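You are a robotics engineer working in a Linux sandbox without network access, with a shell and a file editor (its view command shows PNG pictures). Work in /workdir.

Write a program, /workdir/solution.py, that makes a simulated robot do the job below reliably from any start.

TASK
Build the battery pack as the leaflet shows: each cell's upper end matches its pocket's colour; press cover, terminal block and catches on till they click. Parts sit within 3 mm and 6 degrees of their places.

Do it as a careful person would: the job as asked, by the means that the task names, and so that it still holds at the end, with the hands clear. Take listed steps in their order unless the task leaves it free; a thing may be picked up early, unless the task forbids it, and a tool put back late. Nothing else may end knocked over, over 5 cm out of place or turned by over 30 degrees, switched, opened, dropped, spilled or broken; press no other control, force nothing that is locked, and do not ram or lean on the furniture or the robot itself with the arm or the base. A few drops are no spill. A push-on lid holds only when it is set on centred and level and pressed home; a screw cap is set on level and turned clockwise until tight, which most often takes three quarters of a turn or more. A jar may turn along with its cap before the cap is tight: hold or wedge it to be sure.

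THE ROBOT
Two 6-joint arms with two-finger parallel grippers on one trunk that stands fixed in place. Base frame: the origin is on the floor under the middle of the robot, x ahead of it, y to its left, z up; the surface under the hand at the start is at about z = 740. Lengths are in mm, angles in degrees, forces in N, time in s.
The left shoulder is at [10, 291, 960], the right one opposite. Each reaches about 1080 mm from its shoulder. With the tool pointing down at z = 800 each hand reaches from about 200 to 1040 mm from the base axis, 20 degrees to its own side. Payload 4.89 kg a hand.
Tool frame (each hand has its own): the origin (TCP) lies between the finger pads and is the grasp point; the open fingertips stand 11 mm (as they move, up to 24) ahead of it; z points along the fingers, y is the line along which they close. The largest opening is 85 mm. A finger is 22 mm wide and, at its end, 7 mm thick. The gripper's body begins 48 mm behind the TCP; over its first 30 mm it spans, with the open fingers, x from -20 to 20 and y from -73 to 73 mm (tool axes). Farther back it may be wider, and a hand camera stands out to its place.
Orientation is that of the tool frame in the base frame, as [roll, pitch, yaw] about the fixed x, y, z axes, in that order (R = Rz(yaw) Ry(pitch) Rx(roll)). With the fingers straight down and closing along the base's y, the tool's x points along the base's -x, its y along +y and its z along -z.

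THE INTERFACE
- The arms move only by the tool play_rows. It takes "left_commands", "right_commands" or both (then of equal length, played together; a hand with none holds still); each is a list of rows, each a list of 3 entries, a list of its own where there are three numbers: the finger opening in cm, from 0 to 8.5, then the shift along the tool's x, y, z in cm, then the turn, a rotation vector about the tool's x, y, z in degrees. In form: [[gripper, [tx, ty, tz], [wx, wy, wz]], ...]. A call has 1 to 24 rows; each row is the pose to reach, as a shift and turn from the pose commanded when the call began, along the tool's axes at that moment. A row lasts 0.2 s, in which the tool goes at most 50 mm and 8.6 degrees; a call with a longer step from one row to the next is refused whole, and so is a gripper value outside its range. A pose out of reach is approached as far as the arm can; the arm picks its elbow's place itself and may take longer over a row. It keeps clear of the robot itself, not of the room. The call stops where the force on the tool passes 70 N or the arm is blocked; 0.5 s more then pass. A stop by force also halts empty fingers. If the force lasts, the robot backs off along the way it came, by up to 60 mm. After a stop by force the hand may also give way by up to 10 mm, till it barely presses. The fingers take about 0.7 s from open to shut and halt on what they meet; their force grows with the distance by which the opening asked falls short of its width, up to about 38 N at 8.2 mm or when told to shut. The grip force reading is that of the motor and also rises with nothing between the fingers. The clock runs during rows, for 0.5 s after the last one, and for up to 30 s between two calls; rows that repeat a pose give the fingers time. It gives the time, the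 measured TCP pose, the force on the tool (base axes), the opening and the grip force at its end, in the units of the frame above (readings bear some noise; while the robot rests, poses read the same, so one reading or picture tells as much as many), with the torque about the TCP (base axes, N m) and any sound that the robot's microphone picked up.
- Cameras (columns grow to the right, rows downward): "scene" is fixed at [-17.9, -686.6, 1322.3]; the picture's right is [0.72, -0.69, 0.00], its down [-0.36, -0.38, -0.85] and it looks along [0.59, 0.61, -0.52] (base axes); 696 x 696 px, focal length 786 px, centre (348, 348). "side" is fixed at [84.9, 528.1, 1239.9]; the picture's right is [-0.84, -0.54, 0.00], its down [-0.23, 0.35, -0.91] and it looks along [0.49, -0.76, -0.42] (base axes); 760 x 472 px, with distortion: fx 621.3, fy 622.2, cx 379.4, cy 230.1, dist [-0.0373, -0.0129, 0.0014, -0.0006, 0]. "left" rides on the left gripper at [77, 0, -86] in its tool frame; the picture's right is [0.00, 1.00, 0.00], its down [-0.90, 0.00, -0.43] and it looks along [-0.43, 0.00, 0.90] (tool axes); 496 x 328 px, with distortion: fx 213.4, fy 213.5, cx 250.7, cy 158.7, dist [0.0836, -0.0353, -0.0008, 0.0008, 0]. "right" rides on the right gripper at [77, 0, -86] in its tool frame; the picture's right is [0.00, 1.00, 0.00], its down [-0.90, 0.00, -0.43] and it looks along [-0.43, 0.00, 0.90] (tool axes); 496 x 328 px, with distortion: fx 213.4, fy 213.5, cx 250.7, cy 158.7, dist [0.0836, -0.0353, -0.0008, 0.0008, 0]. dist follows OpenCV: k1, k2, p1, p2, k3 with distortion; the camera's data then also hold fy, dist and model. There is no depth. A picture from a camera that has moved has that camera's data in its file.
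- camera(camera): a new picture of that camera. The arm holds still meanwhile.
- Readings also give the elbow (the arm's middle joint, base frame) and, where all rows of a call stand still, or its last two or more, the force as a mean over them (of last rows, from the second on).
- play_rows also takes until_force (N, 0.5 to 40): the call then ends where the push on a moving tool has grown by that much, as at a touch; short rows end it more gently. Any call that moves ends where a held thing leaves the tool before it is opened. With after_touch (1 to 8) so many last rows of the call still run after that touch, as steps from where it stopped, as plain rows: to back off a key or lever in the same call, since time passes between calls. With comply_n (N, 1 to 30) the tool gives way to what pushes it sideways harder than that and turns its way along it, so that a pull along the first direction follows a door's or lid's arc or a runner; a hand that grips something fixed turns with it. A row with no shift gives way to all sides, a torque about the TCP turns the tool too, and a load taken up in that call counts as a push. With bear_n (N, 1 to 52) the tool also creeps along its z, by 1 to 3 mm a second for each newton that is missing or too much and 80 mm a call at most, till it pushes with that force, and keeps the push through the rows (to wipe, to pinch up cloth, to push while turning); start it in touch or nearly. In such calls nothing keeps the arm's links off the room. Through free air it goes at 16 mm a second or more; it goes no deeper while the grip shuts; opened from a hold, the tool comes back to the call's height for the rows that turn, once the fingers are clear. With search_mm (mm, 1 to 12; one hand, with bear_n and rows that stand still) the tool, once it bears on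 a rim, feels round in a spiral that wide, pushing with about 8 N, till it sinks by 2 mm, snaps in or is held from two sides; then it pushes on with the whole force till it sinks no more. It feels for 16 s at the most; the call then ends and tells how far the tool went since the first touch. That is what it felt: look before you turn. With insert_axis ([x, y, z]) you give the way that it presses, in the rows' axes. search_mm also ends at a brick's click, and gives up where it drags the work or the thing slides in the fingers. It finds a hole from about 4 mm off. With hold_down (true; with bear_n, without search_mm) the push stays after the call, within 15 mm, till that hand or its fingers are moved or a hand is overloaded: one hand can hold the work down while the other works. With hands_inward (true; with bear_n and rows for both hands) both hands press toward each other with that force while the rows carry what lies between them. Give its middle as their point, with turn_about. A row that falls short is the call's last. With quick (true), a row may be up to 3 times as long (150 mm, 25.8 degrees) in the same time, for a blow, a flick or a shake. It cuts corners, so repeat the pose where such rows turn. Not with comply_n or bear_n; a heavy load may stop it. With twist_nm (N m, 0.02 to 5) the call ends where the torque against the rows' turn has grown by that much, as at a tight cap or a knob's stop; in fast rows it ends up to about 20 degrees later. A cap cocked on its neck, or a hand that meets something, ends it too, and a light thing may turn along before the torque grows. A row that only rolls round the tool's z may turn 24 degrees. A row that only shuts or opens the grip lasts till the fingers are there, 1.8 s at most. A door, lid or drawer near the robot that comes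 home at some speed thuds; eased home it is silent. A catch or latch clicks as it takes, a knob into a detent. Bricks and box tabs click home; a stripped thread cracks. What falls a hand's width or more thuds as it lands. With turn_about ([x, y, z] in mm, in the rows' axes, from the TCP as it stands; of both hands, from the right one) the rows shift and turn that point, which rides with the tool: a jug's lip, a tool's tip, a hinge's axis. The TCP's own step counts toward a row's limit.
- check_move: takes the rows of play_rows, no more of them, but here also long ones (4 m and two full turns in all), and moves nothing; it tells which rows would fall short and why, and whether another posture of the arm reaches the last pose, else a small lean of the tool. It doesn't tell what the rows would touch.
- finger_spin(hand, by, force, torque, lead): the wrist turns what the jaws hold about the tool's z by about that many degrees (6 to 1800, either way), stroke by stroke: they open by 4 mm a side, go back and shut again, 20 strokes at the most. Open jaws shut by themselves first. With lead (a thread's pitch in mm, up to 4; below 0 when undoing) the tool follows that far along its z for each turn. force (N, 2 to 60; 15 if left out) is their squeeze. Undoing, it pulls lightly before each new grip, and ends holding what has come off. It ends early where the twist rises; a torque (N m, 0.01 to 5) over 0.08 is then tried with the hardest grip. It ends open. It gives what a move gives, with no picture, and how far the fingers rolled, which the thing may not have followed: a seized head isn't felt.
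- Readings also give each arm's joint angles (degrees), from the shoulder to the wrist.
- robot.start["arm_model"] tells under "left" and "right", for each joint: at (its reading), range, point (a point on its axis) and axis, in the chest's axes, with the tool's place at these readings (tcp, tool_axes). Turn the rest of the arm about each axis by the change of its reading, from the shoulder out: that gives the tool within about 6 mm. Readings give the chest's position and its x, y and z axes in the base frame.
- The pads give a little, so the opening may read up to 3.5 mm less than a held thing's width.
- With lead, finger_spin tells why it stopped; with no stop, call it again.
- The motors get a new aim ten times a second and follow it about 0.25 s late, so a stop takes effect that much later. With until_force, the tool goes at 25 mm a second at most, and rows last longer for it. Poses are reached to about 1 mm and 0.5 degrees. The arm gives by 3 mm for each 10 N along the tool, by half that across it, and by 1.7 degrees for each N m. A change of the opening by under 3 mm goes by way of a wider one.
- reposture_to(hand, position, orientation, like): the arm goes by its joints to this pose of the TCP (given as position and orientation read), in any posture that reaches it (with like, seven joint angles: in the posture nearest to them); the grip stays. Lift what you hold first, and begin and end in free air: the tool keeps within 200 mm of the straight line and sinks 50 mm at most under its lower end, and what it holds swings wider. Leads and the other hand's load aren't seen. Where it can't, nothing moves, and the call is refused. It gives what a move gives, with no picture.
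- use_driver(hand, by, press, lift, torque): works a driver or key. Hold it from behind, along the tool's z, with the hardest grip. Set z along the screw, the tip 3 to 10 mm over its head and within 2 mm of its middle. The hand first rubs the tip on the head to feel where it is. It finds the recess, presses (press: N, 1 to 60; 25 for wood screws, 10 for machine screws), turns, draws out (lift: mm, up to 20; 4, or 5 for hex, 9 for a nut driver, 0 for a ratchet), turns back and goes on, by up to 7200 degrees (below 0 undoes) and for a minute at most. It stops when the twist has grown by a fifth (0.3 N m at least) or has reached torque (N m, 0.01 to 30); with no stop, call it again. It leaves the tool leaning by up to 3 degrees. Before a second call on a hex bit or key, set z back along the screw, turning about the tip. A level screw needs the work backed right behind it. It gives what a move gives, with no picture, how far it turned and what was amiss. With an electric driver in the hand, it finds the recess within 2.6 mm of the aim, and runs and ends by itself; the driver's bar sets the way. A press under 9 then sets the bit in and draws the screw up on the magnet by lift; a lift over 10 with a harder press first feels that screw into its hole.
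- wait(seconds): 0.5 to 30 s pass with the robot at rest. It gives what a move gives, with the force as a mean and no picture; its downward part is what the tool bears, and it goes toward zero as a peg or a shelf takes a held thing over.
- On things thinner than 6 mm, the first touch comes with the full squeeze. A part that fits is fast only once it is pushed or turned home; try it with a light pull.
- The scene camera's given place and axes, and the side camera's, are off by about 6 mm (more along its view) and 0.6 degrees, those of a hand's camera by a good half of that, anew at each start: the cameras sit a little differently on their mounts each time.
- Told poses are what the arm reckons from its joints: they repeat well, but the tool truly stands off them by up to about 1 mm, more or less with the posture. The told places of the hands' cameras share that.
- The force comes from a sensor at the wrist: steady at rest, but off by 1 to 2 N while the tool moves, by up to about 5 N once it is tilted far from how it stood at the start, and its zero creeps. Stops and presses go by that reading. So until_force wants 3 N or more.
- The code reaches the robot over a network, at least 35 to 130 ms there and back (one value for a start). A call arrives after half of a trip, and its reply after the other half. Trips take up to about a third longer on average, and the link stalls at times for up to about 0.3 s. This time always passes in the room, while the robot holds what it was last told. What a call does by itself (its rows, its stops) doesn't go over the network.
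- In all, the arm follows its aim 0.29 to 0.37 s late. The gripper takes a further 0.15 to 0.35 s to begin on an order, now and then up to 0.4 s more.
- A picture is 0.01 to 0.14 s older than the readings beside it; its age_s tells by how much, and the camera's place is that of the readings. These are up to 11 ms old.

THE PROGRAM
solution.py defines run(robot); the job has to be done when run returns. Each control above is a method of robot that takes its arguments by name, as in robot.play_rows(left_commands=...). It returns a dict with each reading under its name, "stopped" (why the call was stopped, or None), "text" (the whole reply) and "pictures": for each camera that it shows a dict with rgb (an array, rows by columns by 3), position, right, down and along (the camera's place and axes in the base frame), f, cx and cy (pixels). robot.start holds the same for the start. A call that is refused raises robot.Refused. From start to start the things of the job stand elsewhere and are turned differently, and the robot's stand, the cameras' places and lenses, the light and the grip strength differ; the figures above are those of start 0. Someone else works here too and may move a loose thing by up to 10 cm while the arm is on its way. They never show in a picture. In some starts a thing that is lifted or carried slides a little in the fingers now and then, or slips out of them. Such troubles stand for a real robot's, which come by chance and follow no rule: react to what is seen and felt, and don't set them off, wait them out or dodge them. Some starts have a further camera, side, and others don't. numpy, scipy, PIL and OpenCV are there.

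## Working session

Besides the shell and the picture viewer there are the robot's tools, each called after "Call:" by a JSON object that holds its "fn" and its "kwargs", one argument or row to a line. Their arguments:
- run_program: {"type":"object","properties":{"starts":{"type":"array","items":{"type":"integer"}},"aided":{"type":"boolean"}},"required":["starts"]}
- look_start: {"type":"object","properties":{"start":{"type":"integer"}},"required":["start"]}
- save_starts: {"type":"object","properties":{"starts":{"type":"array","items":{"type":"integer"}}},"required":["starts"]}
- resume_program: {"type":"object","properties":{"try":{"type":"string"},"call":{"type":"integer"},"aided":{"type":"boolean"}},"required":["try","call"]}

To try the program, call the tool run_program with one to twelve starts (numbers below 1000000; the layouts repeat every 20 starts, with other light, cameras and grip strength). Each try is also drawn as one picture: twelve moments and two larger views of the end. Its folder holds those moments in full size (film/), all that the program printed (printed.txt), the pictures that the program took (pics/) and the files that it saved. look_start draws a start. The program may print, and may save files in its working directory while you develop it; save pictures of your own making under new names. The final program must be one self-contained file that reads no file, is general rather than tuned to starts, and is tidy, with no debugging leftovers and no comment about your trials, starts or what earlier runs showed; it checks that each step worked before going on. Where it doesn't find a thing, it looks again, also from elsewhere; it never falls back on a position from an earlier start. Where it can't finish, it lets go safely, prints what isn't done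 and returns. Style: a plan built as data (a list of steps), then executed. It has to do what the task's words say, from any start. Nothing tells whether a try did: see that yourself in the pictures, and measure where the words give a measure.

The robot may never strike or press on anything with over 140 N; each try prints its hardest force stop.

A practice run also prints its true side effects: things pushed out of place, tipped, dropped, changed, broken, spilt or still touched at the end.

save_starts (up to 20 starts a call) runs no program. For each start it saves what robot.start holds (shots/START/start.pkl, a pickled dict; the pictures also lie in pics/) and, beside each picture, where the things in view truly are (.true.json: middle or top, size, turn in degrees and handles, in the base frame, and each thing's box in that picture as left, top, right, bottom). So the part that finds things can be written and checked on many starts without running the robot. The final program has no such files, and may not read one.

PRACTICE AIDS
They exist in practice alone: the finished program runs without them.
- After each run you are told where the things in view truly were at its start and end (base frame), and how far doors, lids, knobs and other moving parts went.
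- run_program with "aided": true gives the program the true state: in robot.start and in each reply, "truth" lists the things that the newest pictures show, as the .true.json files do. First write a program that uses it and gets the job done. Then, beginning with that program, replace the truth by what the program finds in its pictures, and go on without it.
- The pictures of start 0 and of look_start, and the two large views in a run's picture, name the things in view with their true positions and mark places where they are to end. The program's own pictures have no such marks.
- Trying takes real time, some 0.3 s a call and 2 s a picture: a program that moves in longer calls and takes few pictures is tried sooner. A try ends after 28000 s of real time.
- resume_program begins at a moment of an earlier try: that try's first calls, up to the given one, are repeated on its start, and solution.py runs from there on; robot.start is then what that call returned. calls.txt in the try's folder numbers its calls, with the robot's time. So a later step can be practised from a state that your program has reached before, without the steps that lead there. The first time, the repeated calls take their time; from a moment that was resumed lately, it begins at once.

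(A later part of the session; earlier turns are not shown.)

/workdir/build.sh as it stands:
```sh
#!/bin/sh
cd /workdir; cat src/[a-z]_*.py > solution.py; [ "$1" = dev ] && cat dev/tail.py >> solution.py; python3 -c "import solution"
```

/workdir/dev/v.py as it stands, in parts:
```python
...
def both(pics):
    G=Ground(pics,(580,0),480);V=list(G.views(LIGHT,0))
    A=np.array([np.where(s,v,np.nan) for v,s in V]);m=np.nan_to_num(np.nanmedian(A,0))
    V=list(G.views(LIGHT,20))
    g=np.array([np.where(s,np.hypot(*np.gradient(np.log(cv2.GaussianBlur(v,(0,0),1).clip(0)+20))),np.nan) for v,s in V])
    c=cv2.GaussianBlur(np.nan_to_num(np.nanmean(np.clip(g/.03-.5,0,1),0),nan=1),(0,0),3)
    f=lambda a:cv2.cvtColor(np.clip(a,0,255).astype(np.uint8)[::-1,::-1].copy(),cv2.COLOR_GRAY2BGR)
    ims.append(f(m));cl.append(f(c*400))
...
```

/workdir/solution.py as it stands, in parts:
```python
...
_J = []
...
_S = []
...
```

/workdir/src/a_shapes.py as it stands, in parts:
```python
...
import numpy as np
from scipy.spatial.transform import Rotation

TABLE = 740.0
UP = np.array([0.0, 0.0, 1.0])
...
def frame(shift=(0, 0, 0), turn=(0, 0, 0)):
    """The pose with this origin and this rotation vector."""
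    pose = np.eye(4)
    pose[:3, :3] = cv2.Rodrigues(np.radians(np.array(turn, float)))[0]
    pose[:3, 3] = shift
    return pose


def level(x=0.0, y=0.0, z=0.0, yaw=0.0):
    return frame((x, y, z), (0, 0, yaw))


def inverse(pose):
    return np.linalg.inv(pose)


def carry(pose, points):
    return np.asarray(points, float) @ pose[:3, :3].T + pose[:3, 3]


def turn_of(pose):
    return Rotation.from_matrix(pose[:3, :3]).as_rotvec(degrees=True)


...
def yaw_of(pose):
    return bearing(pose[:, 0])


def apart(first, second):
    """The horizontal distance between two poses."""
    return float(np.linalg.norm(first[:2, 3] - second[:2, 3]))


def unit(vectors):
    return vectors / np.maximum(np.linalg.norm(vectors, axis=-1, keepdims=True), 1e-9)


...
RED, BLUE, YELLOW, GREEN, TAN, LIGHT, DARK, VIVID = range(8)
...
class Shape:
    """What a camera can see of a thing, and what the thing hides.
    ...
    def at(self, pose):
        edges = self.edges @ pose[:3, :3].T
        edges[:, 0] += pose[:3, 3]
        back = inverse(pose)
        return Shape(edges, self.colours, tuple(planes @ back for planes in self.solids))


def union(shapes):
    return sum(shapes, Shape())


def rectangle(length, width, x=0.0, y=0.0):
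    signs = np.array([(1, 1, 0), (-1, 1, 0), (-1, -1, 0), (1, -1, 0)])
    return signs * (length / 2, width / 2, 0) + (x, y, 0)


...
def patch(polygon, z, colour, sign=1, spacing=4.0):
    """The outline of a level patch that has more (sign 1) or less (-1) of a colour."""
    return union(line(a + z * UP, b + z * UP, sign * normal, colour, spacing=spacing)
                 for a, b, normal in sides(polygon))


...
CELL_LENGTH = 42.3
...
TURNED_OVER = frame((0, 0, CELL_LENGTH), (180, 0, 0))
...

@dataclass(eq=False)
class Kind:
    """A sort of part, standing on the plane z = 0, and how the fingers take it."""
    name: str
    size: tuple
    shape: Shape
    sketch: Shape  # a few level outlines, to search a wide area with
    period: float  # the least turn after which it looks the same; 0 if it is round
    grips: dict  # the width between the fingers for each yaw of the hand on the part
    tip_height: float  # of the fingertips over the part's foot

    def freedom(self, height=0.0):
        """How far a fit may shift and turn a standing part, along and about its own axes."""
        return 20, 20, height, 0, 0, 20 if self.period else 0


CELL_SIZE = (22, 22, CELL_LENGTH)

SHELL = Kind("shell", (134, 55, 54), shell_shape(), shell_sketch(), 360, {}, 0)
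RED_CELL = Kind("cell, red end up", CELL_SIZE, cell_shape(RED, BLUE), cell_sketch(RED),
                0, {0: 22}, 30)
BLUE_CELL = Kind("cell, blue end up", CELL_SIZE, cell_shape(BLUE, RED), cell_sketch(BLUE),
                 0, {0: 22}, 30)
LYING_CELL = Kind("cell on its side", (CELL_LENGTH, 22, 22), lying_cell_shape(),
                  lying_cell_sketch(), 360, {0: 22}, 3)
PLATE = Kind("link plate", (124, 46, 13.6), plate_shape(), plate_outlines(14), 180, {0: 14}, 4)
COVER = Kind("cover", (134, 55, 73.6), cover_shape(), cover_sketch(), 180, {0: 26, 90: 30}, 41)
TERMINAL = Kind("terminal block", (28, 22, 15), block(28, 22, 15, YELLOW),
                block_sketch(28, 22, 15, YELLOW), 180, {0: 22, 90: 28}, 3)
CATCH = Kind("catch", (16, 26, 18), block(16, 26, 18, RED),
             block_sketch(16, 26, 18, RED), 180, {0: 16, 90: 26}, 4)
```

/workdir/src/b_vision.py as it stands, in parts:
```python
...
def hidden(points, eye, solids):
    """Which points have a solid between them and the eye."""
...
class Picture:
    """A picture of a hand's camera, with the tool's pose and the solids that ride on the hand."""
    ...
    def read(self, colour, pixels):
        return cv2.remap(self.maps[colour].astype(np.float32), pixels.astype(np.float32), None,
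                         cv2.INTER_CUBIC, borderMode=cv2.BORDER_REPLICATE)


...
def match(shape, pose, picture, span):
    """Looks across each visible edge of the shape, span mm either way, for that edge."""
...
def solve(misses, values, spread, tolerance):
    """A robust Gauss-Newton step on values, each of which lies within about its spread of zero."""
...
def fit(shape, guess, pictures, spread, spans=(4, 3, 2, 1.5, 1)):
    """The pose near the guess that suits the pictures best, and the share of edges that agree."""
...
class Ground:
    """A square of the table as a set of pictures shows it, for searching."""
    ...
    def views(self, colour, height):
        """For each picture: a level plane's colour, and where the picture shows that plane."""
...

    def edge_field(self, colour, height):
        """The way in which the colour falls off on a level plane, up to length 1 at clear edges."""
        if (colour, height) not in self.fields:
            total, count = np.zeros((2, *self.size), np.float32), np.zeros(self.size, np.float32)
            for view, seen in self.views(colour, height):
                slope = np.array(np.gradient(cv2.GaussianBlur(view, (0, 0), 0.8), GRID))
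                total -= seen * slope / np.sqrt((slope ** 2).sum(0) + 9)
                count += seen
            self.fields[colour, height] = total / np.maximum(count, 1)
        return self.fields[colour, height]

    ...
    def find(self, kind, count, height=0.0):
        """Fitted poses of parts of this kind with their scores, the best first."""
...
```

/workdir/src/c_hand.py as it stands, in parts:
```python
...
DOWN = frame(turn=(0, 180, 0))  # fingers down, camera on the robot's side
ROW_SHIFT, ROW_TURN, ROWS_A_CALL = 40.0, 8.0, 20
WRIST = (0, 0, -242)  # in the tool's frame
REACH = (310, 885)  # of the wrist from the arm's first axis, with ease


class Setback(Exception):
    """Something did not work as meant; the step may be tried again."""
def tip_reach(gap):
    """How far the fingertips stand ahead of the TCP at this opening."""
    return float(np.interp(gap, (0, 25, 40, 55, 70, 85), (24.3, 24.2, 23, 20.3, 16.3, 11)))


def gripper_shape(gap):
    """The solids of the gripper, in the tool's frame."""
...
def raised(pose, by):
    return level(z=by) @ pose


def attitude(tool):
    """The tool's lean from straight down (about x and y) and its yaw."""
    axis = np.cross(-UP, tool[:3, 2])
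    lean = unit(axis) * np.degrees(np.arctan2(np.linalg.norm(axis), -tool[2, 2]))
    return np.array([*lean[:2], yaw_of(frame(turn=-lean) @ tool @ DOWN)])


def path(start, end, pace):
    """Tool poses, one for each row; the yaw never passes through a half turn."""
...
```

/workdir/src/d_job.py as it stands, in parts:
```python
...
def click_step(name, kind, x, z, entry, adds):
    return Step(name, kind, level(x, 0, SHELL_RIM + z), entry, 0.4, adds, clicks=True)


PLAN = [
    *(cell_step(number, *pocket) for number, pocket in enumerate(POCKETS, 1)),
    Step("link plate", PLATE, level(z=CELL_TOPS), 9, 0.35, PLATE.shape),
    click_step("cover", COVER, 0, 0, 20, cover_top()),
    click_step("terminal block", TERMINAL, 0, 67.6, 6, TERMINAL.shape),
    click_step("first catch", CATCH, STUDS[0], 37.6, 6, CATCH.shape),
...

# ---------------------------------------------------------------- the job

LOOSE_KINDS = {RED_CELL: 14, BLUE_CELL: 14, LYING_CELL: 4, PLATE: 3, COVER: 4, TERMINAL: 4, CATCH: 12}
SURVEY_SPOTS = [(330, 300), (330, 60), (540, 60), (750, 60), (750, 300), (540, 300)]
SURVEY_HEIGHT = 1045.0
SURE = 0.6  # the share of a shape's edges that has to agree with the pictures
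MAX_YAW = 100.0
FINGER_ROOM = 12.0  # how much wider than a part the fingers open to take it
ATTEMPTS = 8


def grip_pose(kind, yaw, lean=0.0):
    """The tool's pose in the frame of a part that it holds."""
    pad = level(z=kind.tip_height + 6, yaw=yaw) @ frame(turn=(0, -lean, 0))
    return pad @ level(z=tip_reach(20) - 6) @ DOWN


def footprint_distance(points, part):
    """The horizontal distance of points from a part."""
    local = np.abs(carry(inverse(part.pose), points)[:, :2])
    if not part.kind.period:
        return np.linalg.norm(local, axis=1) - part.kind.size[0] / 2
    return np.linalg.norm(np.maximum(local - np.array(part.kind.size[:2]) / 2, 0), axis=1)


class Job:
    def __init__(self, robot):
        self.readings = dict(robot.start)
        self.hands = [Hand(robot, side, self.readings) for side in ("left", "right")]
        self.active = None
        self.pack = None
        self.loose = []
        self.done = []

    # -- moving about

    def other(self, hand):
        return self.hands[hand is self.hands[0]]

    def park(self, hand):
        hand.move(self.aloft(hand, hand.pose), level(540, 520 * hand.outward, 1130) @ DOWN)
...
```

View /workdir/dev/b.png

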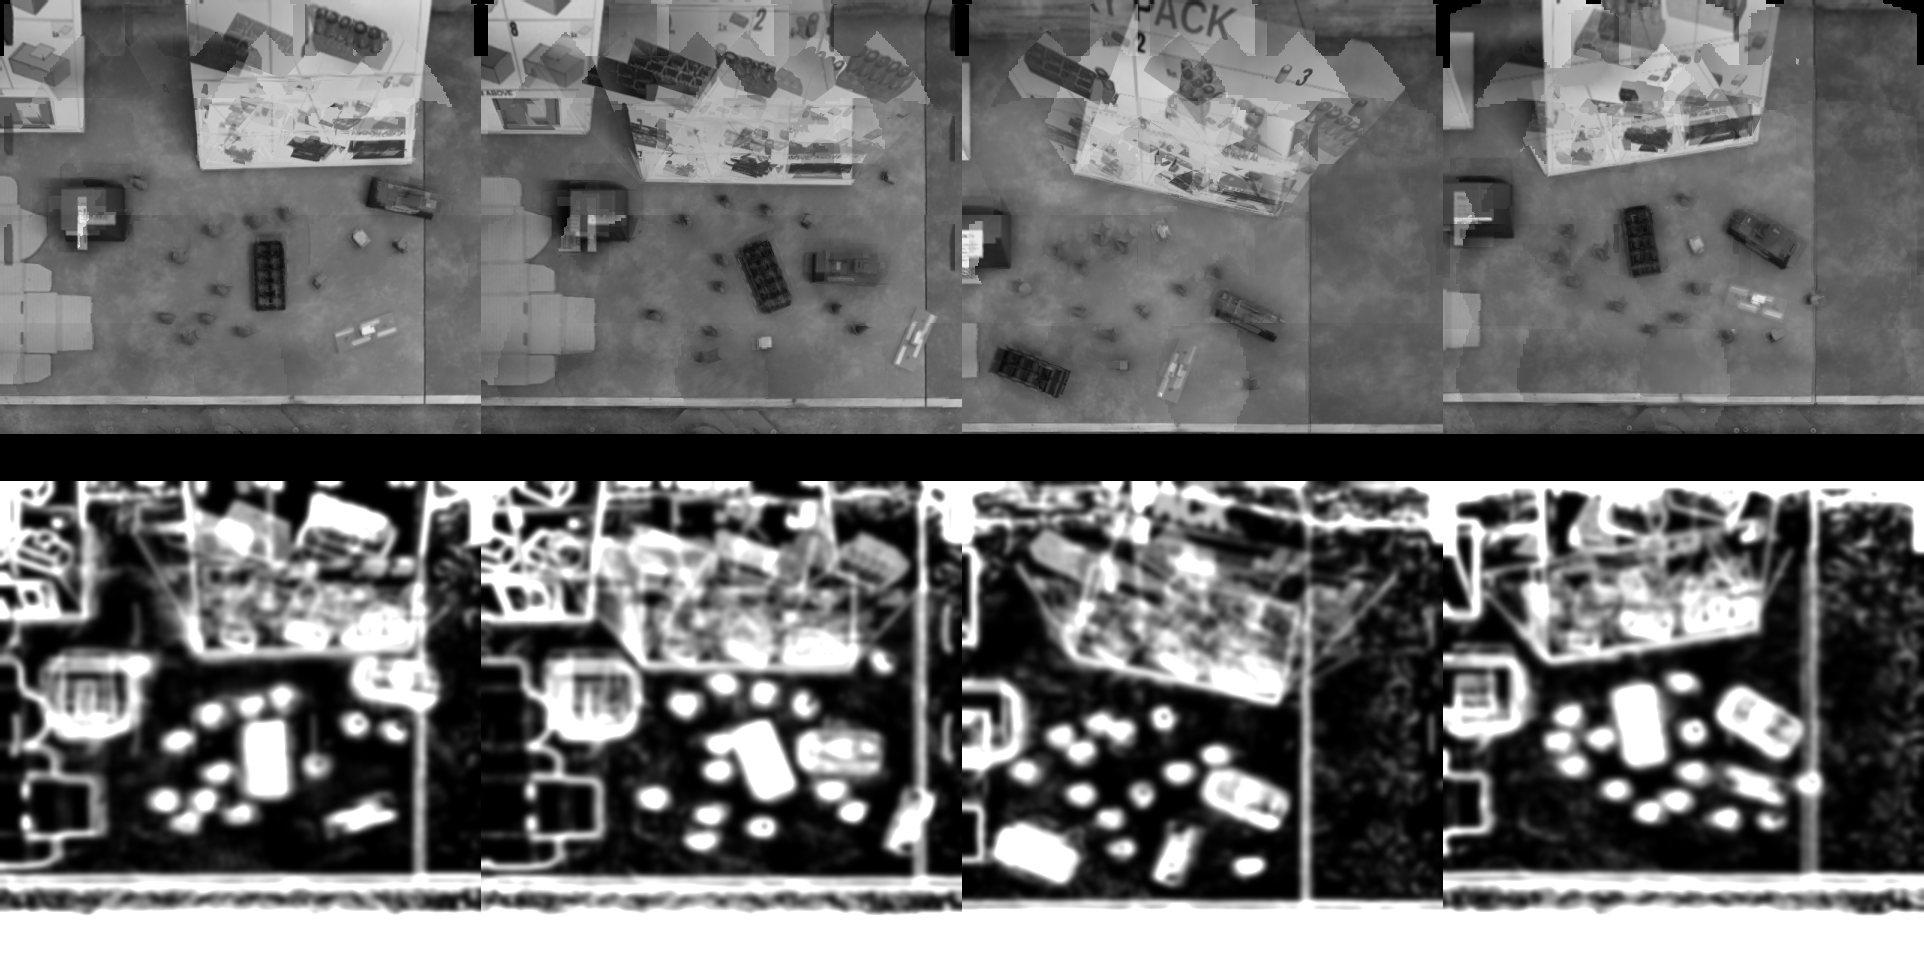

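```bash
cd /workdir && python3 - <<'E'
s=open('/workdir/src/a_shapes.py').read()
s=s.replace("from scipy.spatial.transform","from scipy.spatial import KDTree\nfrom scipy.spatial.transform")
open('/workdir/src/a_shapes.py','w').write(s)

s=open('/workdir/src/b_vision.py').read()
s=s.replace('''    def edge_field(self''','''    def clutter(self):
        """The points of the table at which the pictures show anything but a bare surface."""
        total, count = np.full(self.size, 0.01), np.full(self.size, 0.01)
        for view, seen in self.views(LIGHT, 20):
            slope = np.hypot(*np.gradient(np.log(cv2.GaussianBlur(view, (0, 0), 1).clip(0) + 20)))
            total += seen * np.clip(slope / 0.03 - 0.5, 0, 1)
            count += seen
        places = self.places[cv2.GaussianBlur(total / count, (0, 0), 3) > 0.45]
        return np.c_[places, np.full(len(places), TABLE)]

    def edge_field(self''')
open('/workdir/src/b_vision.py','w').write(s)

s=open('/workdir/src/c_hand.py').read()
a=s.index('@dataclass(eq=False)\nclass Part')
s=s[:a]+'''@dataclass(eq=False)
class Part:
    kind: Kind
    pose: np.ndarray  # in the base frame; in the tool's frame while it is held

    def distance(self, points):
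        """The horizontal distance of points from the part."""
        local = np.abs(carry(inverse(self.pose), points)[:, :2])
        if not self.kind.period:
            return np.linalg.norm(local, axis=1) - self.kind.size[0] / 2
        return np.linalg.norm(np.maximum(local - np.array(self.kind.size[:2]) / 2, 0), axis=1)


class Hand:
    """One arm with its gripper and camera. Both hands share the newest readings."""

    def __init__(self, robot, side, readings):
        self.robot, self.side, self.readings = robot, side, readings
        self.base = np.array(robot.start["arm_model"][side]["point"][0][:2])
        self.outward = np.sign(self.base[1])
        self.opening = 85.0
        self.load = None
        self.clicks = 0
        self.parked = False
        self.calibrated = False
        told = robot.start["pictures"][side]
        camera = frame(told["position"])
        axes = np.array([told["right"], told["down"], told["along"]]).T
        camera[:3, :3] = Rotation.from_matrix(axes).as_matrix()
        self.mount = inverse(self.pose) @ camera

    @property
    def pose(self):
        turn = Rotation.from_euler("xyz", self.readings[self.side + "_orientation"], degrees=True)
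        return frame(self.readings[self.side + "_position"], turn.as_rotvec(degrees=True))

    @property
    def gap(self):
        return self.readings[self.side + "_finger_gap"]

    def stretch(self, tool):
        return float(np.linalg.norm(carry(tool, WRIST)[:2] - self.base))

    def strain(self, tool):
        """How awkward a pose is for this arm: up to 1 within easy reach, far more beyond it."""
        off_middle = abs(self.stretch(tool) - np.mean(REACH)) / (np.ptp(REACH) / 2)
        return off_middle ** 2 + (10 * off_middle if off_middle > 1 else 0)

    def within_reach(self, tool):
        """The nearest pose that this arm reaches with ease."""
        excess = self.stretch(tool) - np.clip(self.stretch(tool), REACH[0] + 20, REACH[1] - 10)
        return level(*-excess * unit(tool[:2, 3] - self.base)) @ tool

    def play(self, steps, **options):
        """Plays poses given relative to the tool. Tells whether the call ran to its end."""
        rows = [[self.opening / 10, (step[:3, 3] / 10).tolist(), turn_of(step).tolist()]
                for step in steps]
        reply = self.robot.play_rows(**{self.side + "_commands": rows}, **options)
        self.readings.update(reply)
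        self.clicks += any(sound in str(reply.get("heard")) for sound in ("snap", "click"))
        if self.load and self.gap < EMPTY_GAP:
            lost, self.load = self.load, None
            raise Setback(f"the {lost.kind.name} slipped out of the fingers")
        return not reply["stopped"]

    def move(self, *waypoints, pace=ROW_SHIFT, rest=0):
        """Goes through free air by way of these tool poses."""
        for remaining in (waypoints, waypoints[-1:]):
            stops = (self.pose, *remaining)
            poses = [pose for a, b in zip(stops, remaining) for pose in (*path(a, b, pace), b)]
            poses = poses[:-1] + [stops[-1]] * rest
            for first in range(0, len(poses), ROWS_A_CALL):
                back = inverse(poses[first - 1] if first else stops[0])
                if not self.play([back @ pose for pose in poses[first:first + ROWS_A_CALL]]):
                    raise Setback(f"the {self.side} arm was stopped on its way")
            miss = inverse(self.pose) @ stops[-1]
            if np.linalg.norm(miss[:3, 3]) < 5 and np.linalg.norm(turn_of(miss)) < 2:
                return
        raise Setback(f"the {self.side} arm fell short of a pose")

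    def feel(self, tool, force, pace=4.0):
        """Goes slowly toward a pose. Tells whether something was touched on the way."""
        back = inverse(self.pose)
        pace = max(pace, np.linalg.norm((back @ tool)[:3, 3]) / ROWS_A_CALL)
        steps = [back @ pose for pose in path(self.pose, tool, pace)]
        return not self.play(steps, until_force=force)

    def steer(self, tool, tolerance):
        """Comes down the last bit onto a pose, until the tool is that close to it sideways."""
        for height in (3.0, 2.0, 1.5, 1.0, 0.5, 0.0):
            self.move(tool @ level(z=-height), rest=1)
            if np.linalg.norm((inverse(tool) @ self.pose)[:2, 3]) < tolerance:
                break

    def press(self, force, **options):
        """Pushes along the fingers with this force, then eases off again."""
        self.play([np.eye(4)] * 6, bear_n=force, **options)
        self.play([level(z=-GIVE * force)])

    def set_fingers(self, opening):
        self.opening = opening
        self.play([np.eye(4)] * 3)

    def close_on(self, part, grip, width):
        """Shuts the fingers, which centre and square the part between them."""
        offset = (inverse(self.pose) @ part.pose @ grip)[:3, 3]
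        self.set_fingers(0.0)
        if not width - 4.5 < self.gap < width + 2:
            self.set_fingers(max(width, self.gap) + FINGER_ROOM)
            raise Setback(f"the fingers missed the {part.kind.name}")
        self.load = Part(part.kind, frame(offset * (1, 0, 1)) @ inverse(grip))

    def release(self, room):
        """Opens the fingers by this much and draws them back."""
        self.load = None
        self.set_fingers(self.gap + room)
        self.move(self.pose @ level(z=-30), pace=15)

    def outline(self, with_load=True):
        """The shape of what rides on the hand, in the tool's frame."""
        shape = gripper_shape(self.gap)
        return shape + self.load.kind.shape.at(self.load.pose) if self.load and with_load else shape

    def look(self, with_load=True):
        data = self.robot.camera(camera=self.side)["pictures"][self.side]
        return Picture(data, self, self.pose, self.outline(with_load))

    def load_has_slid(self, picture):
        """Tells whether the part sits otherwise than it was taken, and if so notes how."""
        in_pads = inverse(PADS) @ self.load.pose
        shape, pads = self.load.kind.shape.at(in_pads), picture.tool @ PADS
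        fits = [fit(shape, pads @ frame((x, 0, z), (0, tilt, 0)), [picture],
                    (6, 0.7, 6, 0, 10, 0), (6, 4, 3, 2, 1.5, 1))
                for x, z, tilt in ((0, 0, 0), (7, 0, 0), (-7, 0, 0), (0, 6, 0), (0, 0, 12), (0, 0, -12))]
        top = max(score for _, score in fits)
        pose, score = next(item for item in fits if item[1] > top - 0.08)
        seen = inverse(picture.tool) @ pose @ in_pads
        slide = inverse(self.load.pose) @ seen
        print('held', round(score, 2), slide[:3, 3].round(1), round(np.linalg.norm(turn_of(slide)), 1), self.gap)
        if np.linalg.norm(slide[:3, 3]) < 3 and np.linalg.norm(turn_of(slide)) < 2.5:
            return False
        self.load.pose = seen
        return True
'''
s=s.replace('''REACH = (310, 885)  # of the wrist from the arm's first axis, with ease
''','''PADS = level(z=18)  # where the fingers hold a part, in the tool's frame
REACH = (310, 885)  # of the wrist from the arm's first axis, with ease
GIVE = 0.3  # of the arm, in mm a newton
EMPTY_GAP = 8.0
FINGER_ROOM = 12.0  # how much wider than a part the fingers open to take it
''')
open('/workdir/src/c_hand.py','w').write(s)

s=open('/workdir/src/d_job.py').read()
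a=s.index('# ---------------------------------------------------------------- the job')
s=s[:a]+'''# ---------------------------------------------------------------- the job

FAMILIES = [(RED_CELL, BLUE_CELL, LYING_CELL), (PLATE,), (COVER,), (TERMINAL,), (CATCH,)]
SURVEY_SPOTS = [(330, 300), (330, 60), (540, 60), (750, 60), (750, 300), (540, 300)]
SURVEY_YAWS = (0, 30, -30)
SURVEY_HEIGHT = 1045.0
SURE, LIKELY = 0.6, 0.45  # the share of a shape's edges that has to agree with the pictures
MAX_YAW = 100.0
ATTEMPTS = 8


def grip_pose(kind, yaw, lean=0.0):
    """The tool's pose in the frame of a part that it holds."""
    pads = level(z=kind.tip_height + tip_reach(20) - PADS[2, 3], yaw=yaw)
    return pads @ frame(turn=(0, -lean, 0)) @ DOWN @ inverse(PADS)


class Job:
    def __init__(self, robot):
        readings = dict(robot.start)
        self.hands = [Hand(robot, side, readings) for side in ("left", "right")]
        self.active = self.hands[0]
        self.setbacks = (Setback, robot.Refused)
        self.done = []
        self.pack = None
        self.loose = []
        self.clutter = None
        self.spots = []
        self.surveys = 0
        self.up_to_date = False

    # -- moving about

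    def other(self, hand):
        return self.hands[hand is self.hands[0]]

    def park(self, hand):
        if not hand.parked:
            hand.move(self.aloft(hand, hand.pose), level(540, 520 * hand.outward, 1130) @ DOWN)
            hand.parked = True

    def aloft(self, hand, tool):
        """This pose, raised until the fingers and their load pass over all things."""
        tallest = max([78] + [step.place[2, 3] + step.kind.size[2] for step in self.done])
        below = max(tip_reach(0), hand.load.pose[2, 3]) if hand.load else tip_reach(0)
        return raised(tool, max(0, TABLE + tallest + 12 + below - tool[2, 3]))

    def travel(self, hand, tool):
        """Brings a hand to rest over a pose, at a safe height, with the other out of its way."""
        self.park(self.other(hand))
        self.active, hand.parked = hand, False
        hand.move(self.aloft(hand, hand.pose), self.aloft(hand, tool), rest=2)

    def clear_hands(self):
        """Backs the hands away from wherever they are, and has them put down what they hold."""
        for hand in self.hands:
            if not hand.parked:
                hand.move(hand.pose @ level(z=-35), pace=15)
        for hand in self.hands:
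            if hand.load:
                self.set_down(hand)

    # -- finding things

    def pack_kind(self):
        """The pack as it looks now."""
        shape = SHELL.shape + union(step.adds.at(step.place) for step in self.done)
        sketch = SHELL.sketch + union(step.kind.sketch.at(step.place) for step in self.done)
        shown = ~hidden(sketch.edges[:, 0] + 3 * UP, 1e4 * UP, shape.solids)
        return Kind("pack", SHELL.size, shape, Shape(sketch.edges[shown], sketch.colours[shown]),
                    360, {}, 0)

    def survey(self):
        """Pictures of the whole work place from high above it, from other sides each time."""
        pictures = []
        yaw = SURVEY_YAWS[self.surveys % len(SURVEY_YAWS)]
        self.surveys += 1
        for hand in (self.active, self.other(self.active)):
            self.travel(hand, raised(hand.pose, max(0, SURVEY_HEIGHT - hand.pose[2, 3])))
            hand.opening = 85.0
            for x, y in SURVEY_SPOTS:
                self.travel(hand, level(x, y * hand.outward, SURVEY_HEIGHT, yaw) @ DOWN)
                pictures.append(hand.look())
        return pictures

    def find_pack(self, pictures):
        kind = self.pack_kind()
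        found = [(pose, score) for picture in pictures
                 for pose, score in Ground([picture], picture.tool[:2, 3], 300).find(kind, 3, 5)
                 if score > LIKELY]
        if not found:
            raise Setback("the shell is not in sight")

        def support(pose):
            return sum(score ** 6 for other, score in found
                       if apart(pose, other) < 13 and pose[:, 0] @ other[:, 0] > 0.9)

        best, _ = max(found, key=lambda item: support(item[0]) + item[1] / 100)
        self.pack = raised(best, TABLE - best[2, 3])

    def calibrate(self, hand):
        """Finds how the camera really sits on the hand, from views of the shell from all round."""
        matches = []
        for yaw, back, height in ((-75, 0, 880), (0, 0, 855), (0, 30, 960), (75, 0, 880)):
            over = level(*self.pack[:2, 3], height, yaw)
            self.travel(hand, hand.within_reach(over @ level(-back) @ DOWN))
            picture = hand.look()
            found = Ground([picture], self.pack[:2, 3], 110).find(SHELL, 3, 5)
            if not found or found[0][1] < SURE or apart(found[0][0], self.pack) > 16:
                raise Setback("the shell is no longer where it was seen")
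            matches.append(match(SHELL.shape, found[0][0], picture, 1))

        def misses(trial):
            mount, pack = frame(trial[:3], trial[3:6]), self.pack @ level(*trial[6:])
            return np.concatenate([m.misses(pack, m.picture.camera @ mount) for m in matches])

        values = np.zeros(10)
        for tolerance in (20, 5, 2, 1, 0.7):
            values = solve(misses, values, (4, 4, 4, 0.5, 0.5, 0.5, 20, 20, 0, 20), tolerance)
        if np.median(np.abs(misses(values))) > 0.6:
            raise Setback("the views of the shell do not agree")
        hand.mount, hand.calibrated = hand.mount @ frame(values[:3], values[3:6]), True
        self.pack = self.pack @ level(*values[6:])

    def find_parts(self, pictures):
        """Finds as many parts of each family as the plan still needs, and what else stands about."""
        ground = Ground(pictures, (580, 0), 500)
        wanted = {family: sum(step.kind in family for step in PLAN if step not in self.done)
                  for family in FAMILIES}
        found = [(score, family, Part(kind, pose))
                 for family, count in wanted.items() if count for kind in family
                 for pose, score in ground.find(kind, 12 if max(kind.size) < 50 else 4)
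                 if score > LIKELY]
        things = [Part(SHELL, self.pack)]
        for score, family, part in sorted(found, key=lambda item: -item[0]):
            if all(thing.distance([part.pose[:3, 3]])[0] > 5 for thing in things):
                print('found' if wanted[family] else 'extra', part.kind.name, round(score, 2), part.pose[:2, 3].round(), quiet=True)
                if wanted[family]:
                    wanted[family] -= 1
                    things.append(part)
        self.loose = things[1:]
        clutter = ground.clutter()
        self.clutter = KDTree(clutter[np.min([thing.distance(clutter) for thing in things], 0) > 22])
        self.spots += [(a.pose[:3, 3] + b.pose[:3, 3]) / 2
                       for i, a in enumerate(things) for b in things[i:]]

    def take_stock(self):
        self.clear_hands()
        pictures = self.survey()
        self.find_pack(pictures)
        for hand in (self.active, self.other(self.active)):
            if not hand.calibrated:
                self.calibrate(hand)
        self.find_parts(pictures)
        self.up_to_date = True

    def room(self, points, apart_from=None):
        """The horizontal distance of points from the nearest thing on the table."""
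        things = [Part(SHELL, self.pack)] + [part for part in self.loose if part is not apart_from]
        unknown = self.clutter.query(points * (1, 1, 0) + TABLE * UP)[0]
        return np.min([unknown] + [thing.distance(points) for thing in things], 0)

    def relocate_pack(self, picture):
        pose, score = fit(self.pack_kind().shape, self.pack, [picture], SHELL.freedom())
        print('pack', round(score, 2), (pose - self.pack)[:2, 3].round(1), round(yaw_of(pose), 1))
        if score < LIKELY or apart(pose, self.pack) > 6:
            raise Setback("the pack is no longer where it was seen")
        self.pack = pose

    # -- taking a part

    def placing_pose(self, step, held):
        """The tool's pose that sets a part, held like this, in its place."""
        if not step.kind.period:
            held = held @ level(yaw=attitude(inverse(held))[2] - step.twist)
        tools = [self.pack @ step.place @ level(yaw=yaw) @ inverse(held) for yaw in (0, 180)]
        return min(tools, key=lambda tool: abs(attitude(tool)[2]))

    def builder(self):
        """The hand that reaches the pack more easily."""
        return min(self.hands, key=lambda hand: hand.strain(self.pack @ DOWN))

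    def crowding(self, part, tool, width):
        """How close the open fingers come to other things: 0 with room to spare."""
        outer = (width + FINGER_ROOM) / 2
        points = carry(tool, [(x, side * (outer + y), 20) for x, y, side
                              in product((-12, 0, 12), (0, 8, 16), (1, -1))])
        return float((np.maximum(0, 1 - self.room(points, part) / 14) ** 2).sum()) * 2

    def grips(self, part, hands, step):
        """The ways to take a part: cost, hand, the tool's pose on the part, the part's width."""
        kind = part.kind
        yaws = [(yaw + turn, width) for yaw, width in kind.grips.items()
                for turn in range(0, 360, 180 if kind.period else 10)]
        for (yaw, width), lean in product(yaws, (0, 10, 20)):
            grip = grip_pose(kind, yaw, lean)
            tool = part.pose @ grip
            turned = abs(attitude(tool)[2]) / MAX_YAW
            if turned <= 1:
                cost = self.crowding(part, tool, width) + 0.3 * turned + lean / 4
                target = self.placing_pose(step, inverse(grip_pose(kind, yaw)))
                for hand in hands:
                    effort = hand.strain(tool) + min(5, hand.strain(target)) * (len(hands) > 1)
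                    yield cost + effort + 0.3 * (hand is not self.active), hand, grip, width

    def pick(self, kind, hands, step):
        """Takes the handiest part of a kind off the table. Returns the hand that holds it."""
        options = [(*way, part) for part in self.loose if part.kind is kind
                   for way in self.grips(part, hands, step)]
        if not options:
            raise Setback(f"no {kind.name} is in sight")
        _, hand, grip, width, part = min(options, key=lambda option: option[0])
        hand.opening = width + FINGER_ROOM
        self.travel(hand, hand.within_reach(part.pose @ grip @ level(-12)))
        pose, score = fit(kind.shape, part.pose, [hand.look()], kind.freedom())
        print('pick', hand.side, round(score, 2), part.pose[:2, 3].round(), round(apart(pose, part.pose), 1))
        if score < SURE or apart(pose, part.pose) > 6:
            raise Setback(f"the {kind.name} is no longer where it was seen")
        part.pose = pose
        tool = pose @ grip
        hand.move(self.aloft(hand, tool))
        if hand.feel(raised(tool, 15), 7) or hand.feel(tool, 7):
            raise Setback(f"the fingers met something beside the {kind.name}")
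        hand.close_on(part, grip, width)
        self.loose.remove(part)
        hand.move(raised(hand.pose, 10), pace=5)
        return hand

    def set_down(self, hand):
        """Stands the held part where there is room for it and both hands can reach it."""
        kind, grip = hand.load.kind, inverse(hand.load.pose)
        outline = patch(rectangle(*kind.size[:2]), 0, LIGHT, spacing=20).edges[:, 0]

        def cost(pose):
            strain = sum(other.strain(pose @ DOWN) for other in self.hands) + hand.strain(pose @ grip)
            room = min(45, self.room(carry(pose, outline)).min())
            return strain + apart(pose, hand.pose) / 200 - room / 4

        pose = min((level(*spot, yaw - attitude(grip)[2])
                    for spot in self.spots for yaw in (0, -60, 60)), key=cost)
        self.travel(hand, pose @ grip)
        self.loose.append(Part(kind, pose))
        if hand.feel(raised(pose @ grip, 12), 6):
            raise Setback(f"the place chosen for the {kind.name} was not free")
        hand.feel(raised(pose @ grip, -10), 4, pace=2)
        hand.release(FINGER_ROOM)

    def hand_over(self, giver, kind):
        """Passes a cell to the other hand, which takes it by its free end."""
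        taker = self.other(giver)
        in_tool = giver.load.pose @ TURNED_OVER
        in_tool = in_tool @ level(yaw=-yaw_of(in_tool))
        giving = level(380, 0, 1080, -40 * giver.outward) @ frame(turn=(0, -55, 0)) @ DOWN
        cell = giving @ level(z=-CELL_LENGTH / 2)
        grip = grip_pose(kind, 0)
        self.travel(giver, cell @ inverse(in_tool))
        taker.opening, taker.parked = 22 + FINGER_ROOM, False
        taker.move(level(440, 260 * taker.outward, 1080) @ DOWN,
                   level(0, 60 * taker.outward) @ cell @ grip @ level(z=-50),
                   cell @ grip @ level(z=-50), rest=2)
        shape = kind.shape + gripper_shape(giver.gap).at(inverse(in_tool))
        pose, score = fit(shape, giver.pose @ in_tool, [taker.look()],
                          (5, 5, 0.3, 0, 0, 0), (6, 4, 2, 1.5, 1))
        print('handover', round(score, 2), (inverse(giver.pose @ in_tool) @ pose)[:3, 3].round(1))
        taker.steer(pose @ grip @ level(z=-18), 0.6)
        if score < SURE or taker.feel(pose @ grip, 7):
            raise Setback("the cell was not in the hand as expected")
        taker.close_on(Part(kind, pose), grip, 22)
        giver.release(FINGER_ROOM)
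        self.travel(taker, level(420, 100 * taker.outward, 1000) @ DOWN)
        return taker

    def fetch(self, step):
        """Gets the step's part into a hand, the right way up."""
        kind = step.kind
        if kind.period or any(part.kind is kind for part in self.loose):
            return self.pick(kind, self.hands, step)
        giver = self.other(self.builder())
        self.pick(RED_CELL if kind is BLUE_CELL else BLUE_CELL, [giver], step)
        return self.hand_over(giver, kind)

    # -- fitting a part

    def viewpoint(self, hand, tool):
        """A pose near this one from which the hand's camera sees much of the pack."""
        pack, carried = self.pack_kind().shape.at(self.pack), hand.outline()

        def worth(view):
            solids = pack.solids + carried.at(view).solids
            seen = ~hidden(pack.edges[:, 0], (view @ hand.mount)[:3, 3], solids)
            return seen.sum() * (1 - apart(view, tool) / 200 - (view[0, 3] - tool[0, 3]) / 600)

        offsets = product((0, -30, -60), (0, -45, 45, -90, 90))
        return max((self.aloft(hand, hand.within_reach(tool @ level(x, y))) for x, y in offsets),
                   key=worth)

    def line_up(self, hand, step):
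        """Brings the part to the pack and looks at both. Tells whether it can go in from this grip."""
        tool = self.placing_pose(step, hand.load.pose)
        leaning = np.linalg.norm(attitude(tool)[:2]) > 3
        if leaning or (hand.strain(tool) > 1 and hand is not self.builder()):
            return False
        self.travel(hand, self.viewpoint(hand, tool))
        picture = hand.look(with_load=False)
        if hand.load_has_slid(picture):
            return False
        picture.solids = hand.outline().at(picture.tool).solids
        self.relocate_pack(picture)
        return True

    def install(self, hand, step):
        """Lowers the part into its place, presses it on if it has to click, and lets go."""
        tool = self.placing_pose(step, hand.load.pose)

        def height():
            return hand.pose[2, 3] - tool[2, 3]

        hand.move(self.aloft(hand, tool))
        if hand.feel(raised(tool, step.entry + 9), 6):
            raise Setback(f"the {step.kind.name} met something over the pack")
        hand.steer(raised(tool, step.entry + 2), step.tolerance)
        touched = hand.feel(raised(tool, step.let_go or -3), 4, pace=2)
        print('down', touched, (hand.pose - tool)[:3, 3].round(1), hand.clicks)
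        if step.clicks and not hand.clicks:
            hand.press(15, **({"search_mm": 3} if height() > 3 else {}))
            print('pressed', (hand.pose - tool)[:3, 3].round(1), hand.clicks)
        if height() > step.let_go + 3.5 and not hand.clicks:
            raise Setback(f"the {step.kind.name} did not go in")
        hand.release(7)

    def is_in_place(self, hand, step):
        tool = self.placing_pose(step, inverse(grip_pose(step.kind, 0)))
        self.travel(hand, hand.within_reach(tool @ level(-20)))
        picture = hand.look()
        place = self.pack @ step.place
        around = Shape(solids=self.pack_kind().shape.at(inverse(step.place)).solids)
        pose, score = fit(step.kind.shape + around, place, [picture], step.kind.freedom())
        print('check', round(score, 2), (inverse(place) @ pose)[:2, 3].round(1))
        return score > SURE and apart(pose, place) < 4

    def press_home(self, hand, step):
        """Pushes on a part that sits in its place, with the shut fingertips."""
        top = self.placing_pose(step, inverse(level(z=step.kind.size[2] + tip_reach(0)) @ DOWN))
        hand.opening = 0.0
        self.travel(hand, raised(top, 20))
        hand.set_fingers(0.0)
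        if not hand.feel(raised(top, -4), 4, pace=2):
            raise Setback(f"the fingers did not find the {step.kind.name}")
        hand.press(35)
        print('pressed home', (hand.pose - top)[:3, 3].round(1), hand.clicks)
        if not hand.clicks and hand.pose[2, 3] > top[2, 3] + 2:
            raise Setback(f"the {step.kind.name} did not click")

    # -- the steps

    def attempt(self, step):
        """One go at a step. Tells whether it is done, rather than its part only put ready."""
        sits = False
        if not self.up_to_date:
            self.take_stock()
            sits = self.surveys > 1 and self.is_in_place(self.builder(), step)
        if not sits:
            hand = self.fetch(step)
            if not self.line_up(hand, step):
                self.set_down(hand)
                return False
            self.install(hand, step)
            if not self.is_in_place(hand, step):
                raise Setback(f"the {step.kind.name} is not seen in its place")
        if step.clicks and not any(hand.clicks for hand in self.hands):
            self.press_home(self.active, step)
        return True

    def perform(self, step):
        """Tells whether the step could be done."""
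        print('==', step.name)
        for hand in self.hands:
            hand.clicks = 0
        for _ in range(ATTEMPTS):
            try:
                if self.attempt(step):
                    self.done.append(step)
                    return True
            except self.setbacks as setback:
                print(f"{step.name}: {setback}")
                self.up_to_date = False
        return False

    def withdraw(self):
        for action in (self.clear_hands, lambda: self.park(self.active),
                       lambda: self.park(self.other(self.active))):
            try:
                action()
            except self.setbacks as setback:
                print(f"While clearing the hands: {setback}")


def run(robot):
    job = Job(robot)
    for step in PLAN:
        if not job.perform(step):
            break
    job.withdraw()
    missing = [step.name for step in PLAN if step not in job.done]
    print("Not done: " + ", ".join(missing) if missing else "The battery pack is built.")
'''
s=s.replace('click_step("cover", COVER, 0, 0, 20,','click_step("cover", COVER, 0, 0, 21,')
open('/workdir/src/d_job.py','w').write(s)
E
cat > dev/tail.py <<'E'


import pickle as _pk, traceback as _tb, time as _tm, builtins as _b
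np.set_printoptions(suppress=True)
_run = run
_LOG = []; _CALLS = []; _J = []; _S = []; _TXT = []
_KNOWN = ('time', 'left_', 'right_', 'chest', 'left joints', 'right joints')
def print(*a, quiet=False):
    t = f'{_S[0].n:4d} ' + ' '.join(map(str, a)); _TXT.append(t)
    if len(a) == 1 and not quiet: _b.print(t)
class _Spy:
    def __init__(s, r): s.r = r; s.n = 0; s.start = r.start; s.Refused = r.Refused; s.truth = None
    def __getattr__(s, name):
        def call(**kw):
            o = getattr(s.r, name)(**kw); s.n += 1
            s.truth = o.get('truth')
            _CALLS.append(dict(n=s.n, name=name, by=[f.name for f in _tb.extract_stack()[-6:-1]], kw=kw, **{k: v for k, v in o.items() if k not in ('pictures', 'text')}))
            if name != 'camera':
                x = [l for l in o['text'].split('\n') if not l.startswith(_KNOWN) and 'as much as was asked' not in l]
                if x: print('   >', ' | '.join(x)[:400])
            return o
        return call
_pi = Picture.__init__
def _init(self, data, hand, tool, load):
    _pi(self, data, hand, tool, load)
    d = {k: v for k, v in data.items() if k != 'rgb'}
    _LOG.append(dict(n=hand.robot.n, side=hand.side, data=d, tool=tool, gap=hand.gap, mount=hand.mount, truth=hand.robot.truth,
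                     load=hand.load and (hand.load.kind.name, hand.load.pose), pack=_J[0].pack, done=[PLAN.index(s) for s in _J[0].done], by=_tb.extract_stack()[-3].name))
Picture.__init__ = _init
_ji = Job.__init__
def _jinit(self, robot): _J.append(self); _ji(self, robot)
Job.__init__ = _jinit
def run(robot):
    _S.append(_Spy(robot)); t = _tm.process_time()
    try: _run(_S[0])
    except Exception: print(_tb.format_exc()[-900:])
    _pk.dump(_LOG, open('log.pkl', 'wb')); _pk.dump(_CALLS, open('calls.pkl', 'wb')); print('cpu', round(_tm.process_time() - t))
    open('log.txt', 'w').write('\n'.join(_TXT) + '\n')
E
./build.sh dev
```

```text
(no output)
```

Call:
{"fn": "run_program", "kwargs": {
  "starts": [2,0],
  "aided": true
}}

```text
start 2: the program ran to its end; ended at 1054 s after 576 calls; force stops 0; side effects: none; picture: runs/008_start2/film.png
truly, at the start (base frame, mm): battery shell middle [568.0, 79.0, 767.0], turned 9.0 degrees; battery cell middle [383.0, -93.0, 761.0], turned -10.0 degrees; battery cell middle [585.0, 218.0, 761.0], turned 76.0 degrees; battery cell middle [541.0, 154.0, 761.0], turned 114.0 degrees; battery cell middle [475.0, -29.0, 761.0], turned 117.0 degrees; battery cell middle [486.0, 209.0, 761.0], turned 71.0 degrees; battery cell middle [652.0, -6.0, 761.0], turned -10.0 degrees; battery cell middle [395.0, 57.0, 761.0], turned 91.0 degrees; battery cell middle [419.0, 5.0, 761.0], turned 96.0 degrees; battery cell middle [535.0, 239.0, 761.0], turned 112.0 degrees; battery cell middle [439.0, 124.0, 761.0], turned -2.0 degrees; link plate middle [452.0, -146.0, 747.0], turned -106.0 degrees; battery cover middle [574.0, -159.0, 777.0], turned -123.0 degrees; terminal block middle [560.0,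 -27.0, 747.0], turned -154.0 degrees; release catch middle [383.0, -184.0, 749.0], turned -155.0 degrees; release catch middle [456.0, -258.0, 749.0], turned -169.0 degrees
truly, at the end (base frame, mm): battery shell middle [566.0, 77.0, 767.0], turned 9.0 degrees; battery cell middle [620.0, 73.0, 765.0], turned 25.0 degrees; battery cell middle [564.0, 90.0, 765.0], turned 125.0 degrees; battery cell middle [538.0, 86.0, 765.0], turned 137.0 degrees; battery cell middle [516.0, 56.0, 765.0], turned -165.0 degrees; battery cell middle [542.0, 60.0, 765.0], turned 68.0 degrees; battery cell middle [594.0, 68.0, 765.0], turned -145.0 degrees; battery cell middle [616.0, 98.0, 765.0], turned 115.0 degrees; battery cell middle [590.0, 94.0, 765.0], turned 99.0 degrees; battery cell middle [512.0, 83.0, 765.0], turned 105.0 degrees; battery cell middle [568.0, 64.0, 765.0], turned 4.0 degrees; link plate middle [566.0, 76.0, 794.0], turned -171.0 degrees; battery cover middle [566.0, 77.0, 805.0], turned -172.0 degrees; terminal block middle [566.0, 77.0, 842.0], turned -172.0 degrees; release catch middle [383.0, -184.0, 749.0], turned -156.0 degrees; release catch middle [456.0, -258.0, 749.0], turned -169.0 degrees
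 307 first catch: the fingers missed the catch
 345 first catch: the fingers missed the catch
 383 first catch: the fingers missed the catch
 421 first catch: the fingers missed the catch
 459 first catch: the fingers missed the catch
 497 first catch: the fingers missed the catch
 535 first catch: the fingers missed the catch
 573 first catch: the fingers missed the catch
 576 Not done: first catch, second catch

start 0: the program ran to its end; ended at 1194 s after 603 calls; force stops 0; side effects: none; picture: runs/008_start0/film.png
truly, at the start (base frame, mm): battery shell middle [466.0, -115.0, 767.0], turned 11.0 degrees; battery cell middle [524.0, -44.0, 761.0], turned 152.0 degrees; battery cell middle [650.0, -31.0, 761.0], turned 125.0 degrees; battery cell middle [420.0, 71.0, 761.0], turned 26.0 degrees; battery cell middle [426.0, -29.0, 761.0], turned 83.0 degrees; battery cell middle [577.0, 32.0, 761.0], turned 108.0 degrees; battery cell middle [600.0, -19.0, 761.0], turned -91.0 degrees; battery cell middle [484.0, 25.0, 761.0], turned 72.0 degrees; battery cell middle [649.0, 47.0, 761.0], turned -84.0 degrees; battery cell middle [596.0, 125.0, 761.0], turned 104.0 degrees; battery cell middle [300.0, -258.0, 761.0], turned 124.0 degrees; link plate middle [570.0, -395.0, 747.0], turned -21.0 degrees; battery cover middle [489.0, -245.0, 777.0], turned 57.0 degrees; terminal block middle [293.0, -205.0, 747.0], turned 120.0 degrees; release catch middle [620.0, -254.0, 749.0], turned 167.0 degrees; release catch middle [378.0, -302.0, 749.0], turned -24.0 degrees
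truly, at the end (base frame, mm): battery shell middle [463.0, -117.0, 767.0], turned 11.0 degrees; battery cell middle [487.0, -99.0, 765.0], turned 88.0 degrees; battery cell middle [440.0, -134.0, 765.0], turned 100.0 degrees; battery cell middle [415.0, -140.0, 765.0], turned -9.0 degrees; battery cell middle [435.0, -109.0, 765.0], turned 171.0 degrees; battery cell middle [409.0, -114.0, 765.0], turned 114.0 degrees; battery cell middle [466.0, -129.0, 765.0], turned -117.0 degrees; battery cell middle [461.0, -104.0, 765.0], turned 133.0 degrees; battery cell middle [491.0, -125.0, 765.0], turned -7.0 degrees; battery cell middle [512.0, -95.0, 765.0], turned 39.0 degrees; battery cell middle [517.0, -120.0, 765.0], turned 143.0 degrees; link plate middle [464.0, -117.0, 794.0], turned 11.0 degrees; battery cover middle [463.0, -117.0, 805.0], turned 11.0 degrees; terminal block middle [463.0, -117.0, 842.0], turned -169.0 degrees; release catch middle [621.0, -254.0, 749.0], turned 167.0 degrees; release catch middle [378.0, -302.0, 749.0], turned -23.0 degrees
 329 first catch: the fingers missed the catch
 368 first catch: the fingers missed the catch
 408 first catch: the fingers missed the catch
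 445 first catch: the fingers missed the catch
 484 first catch: the fingers missed the catch
 524 first catch: the fingers missed the catch
 561 first catch: the fingers missed the catch
 600 first catch: the fingers missed the catch
 603 Not done: first catch, second catch
```

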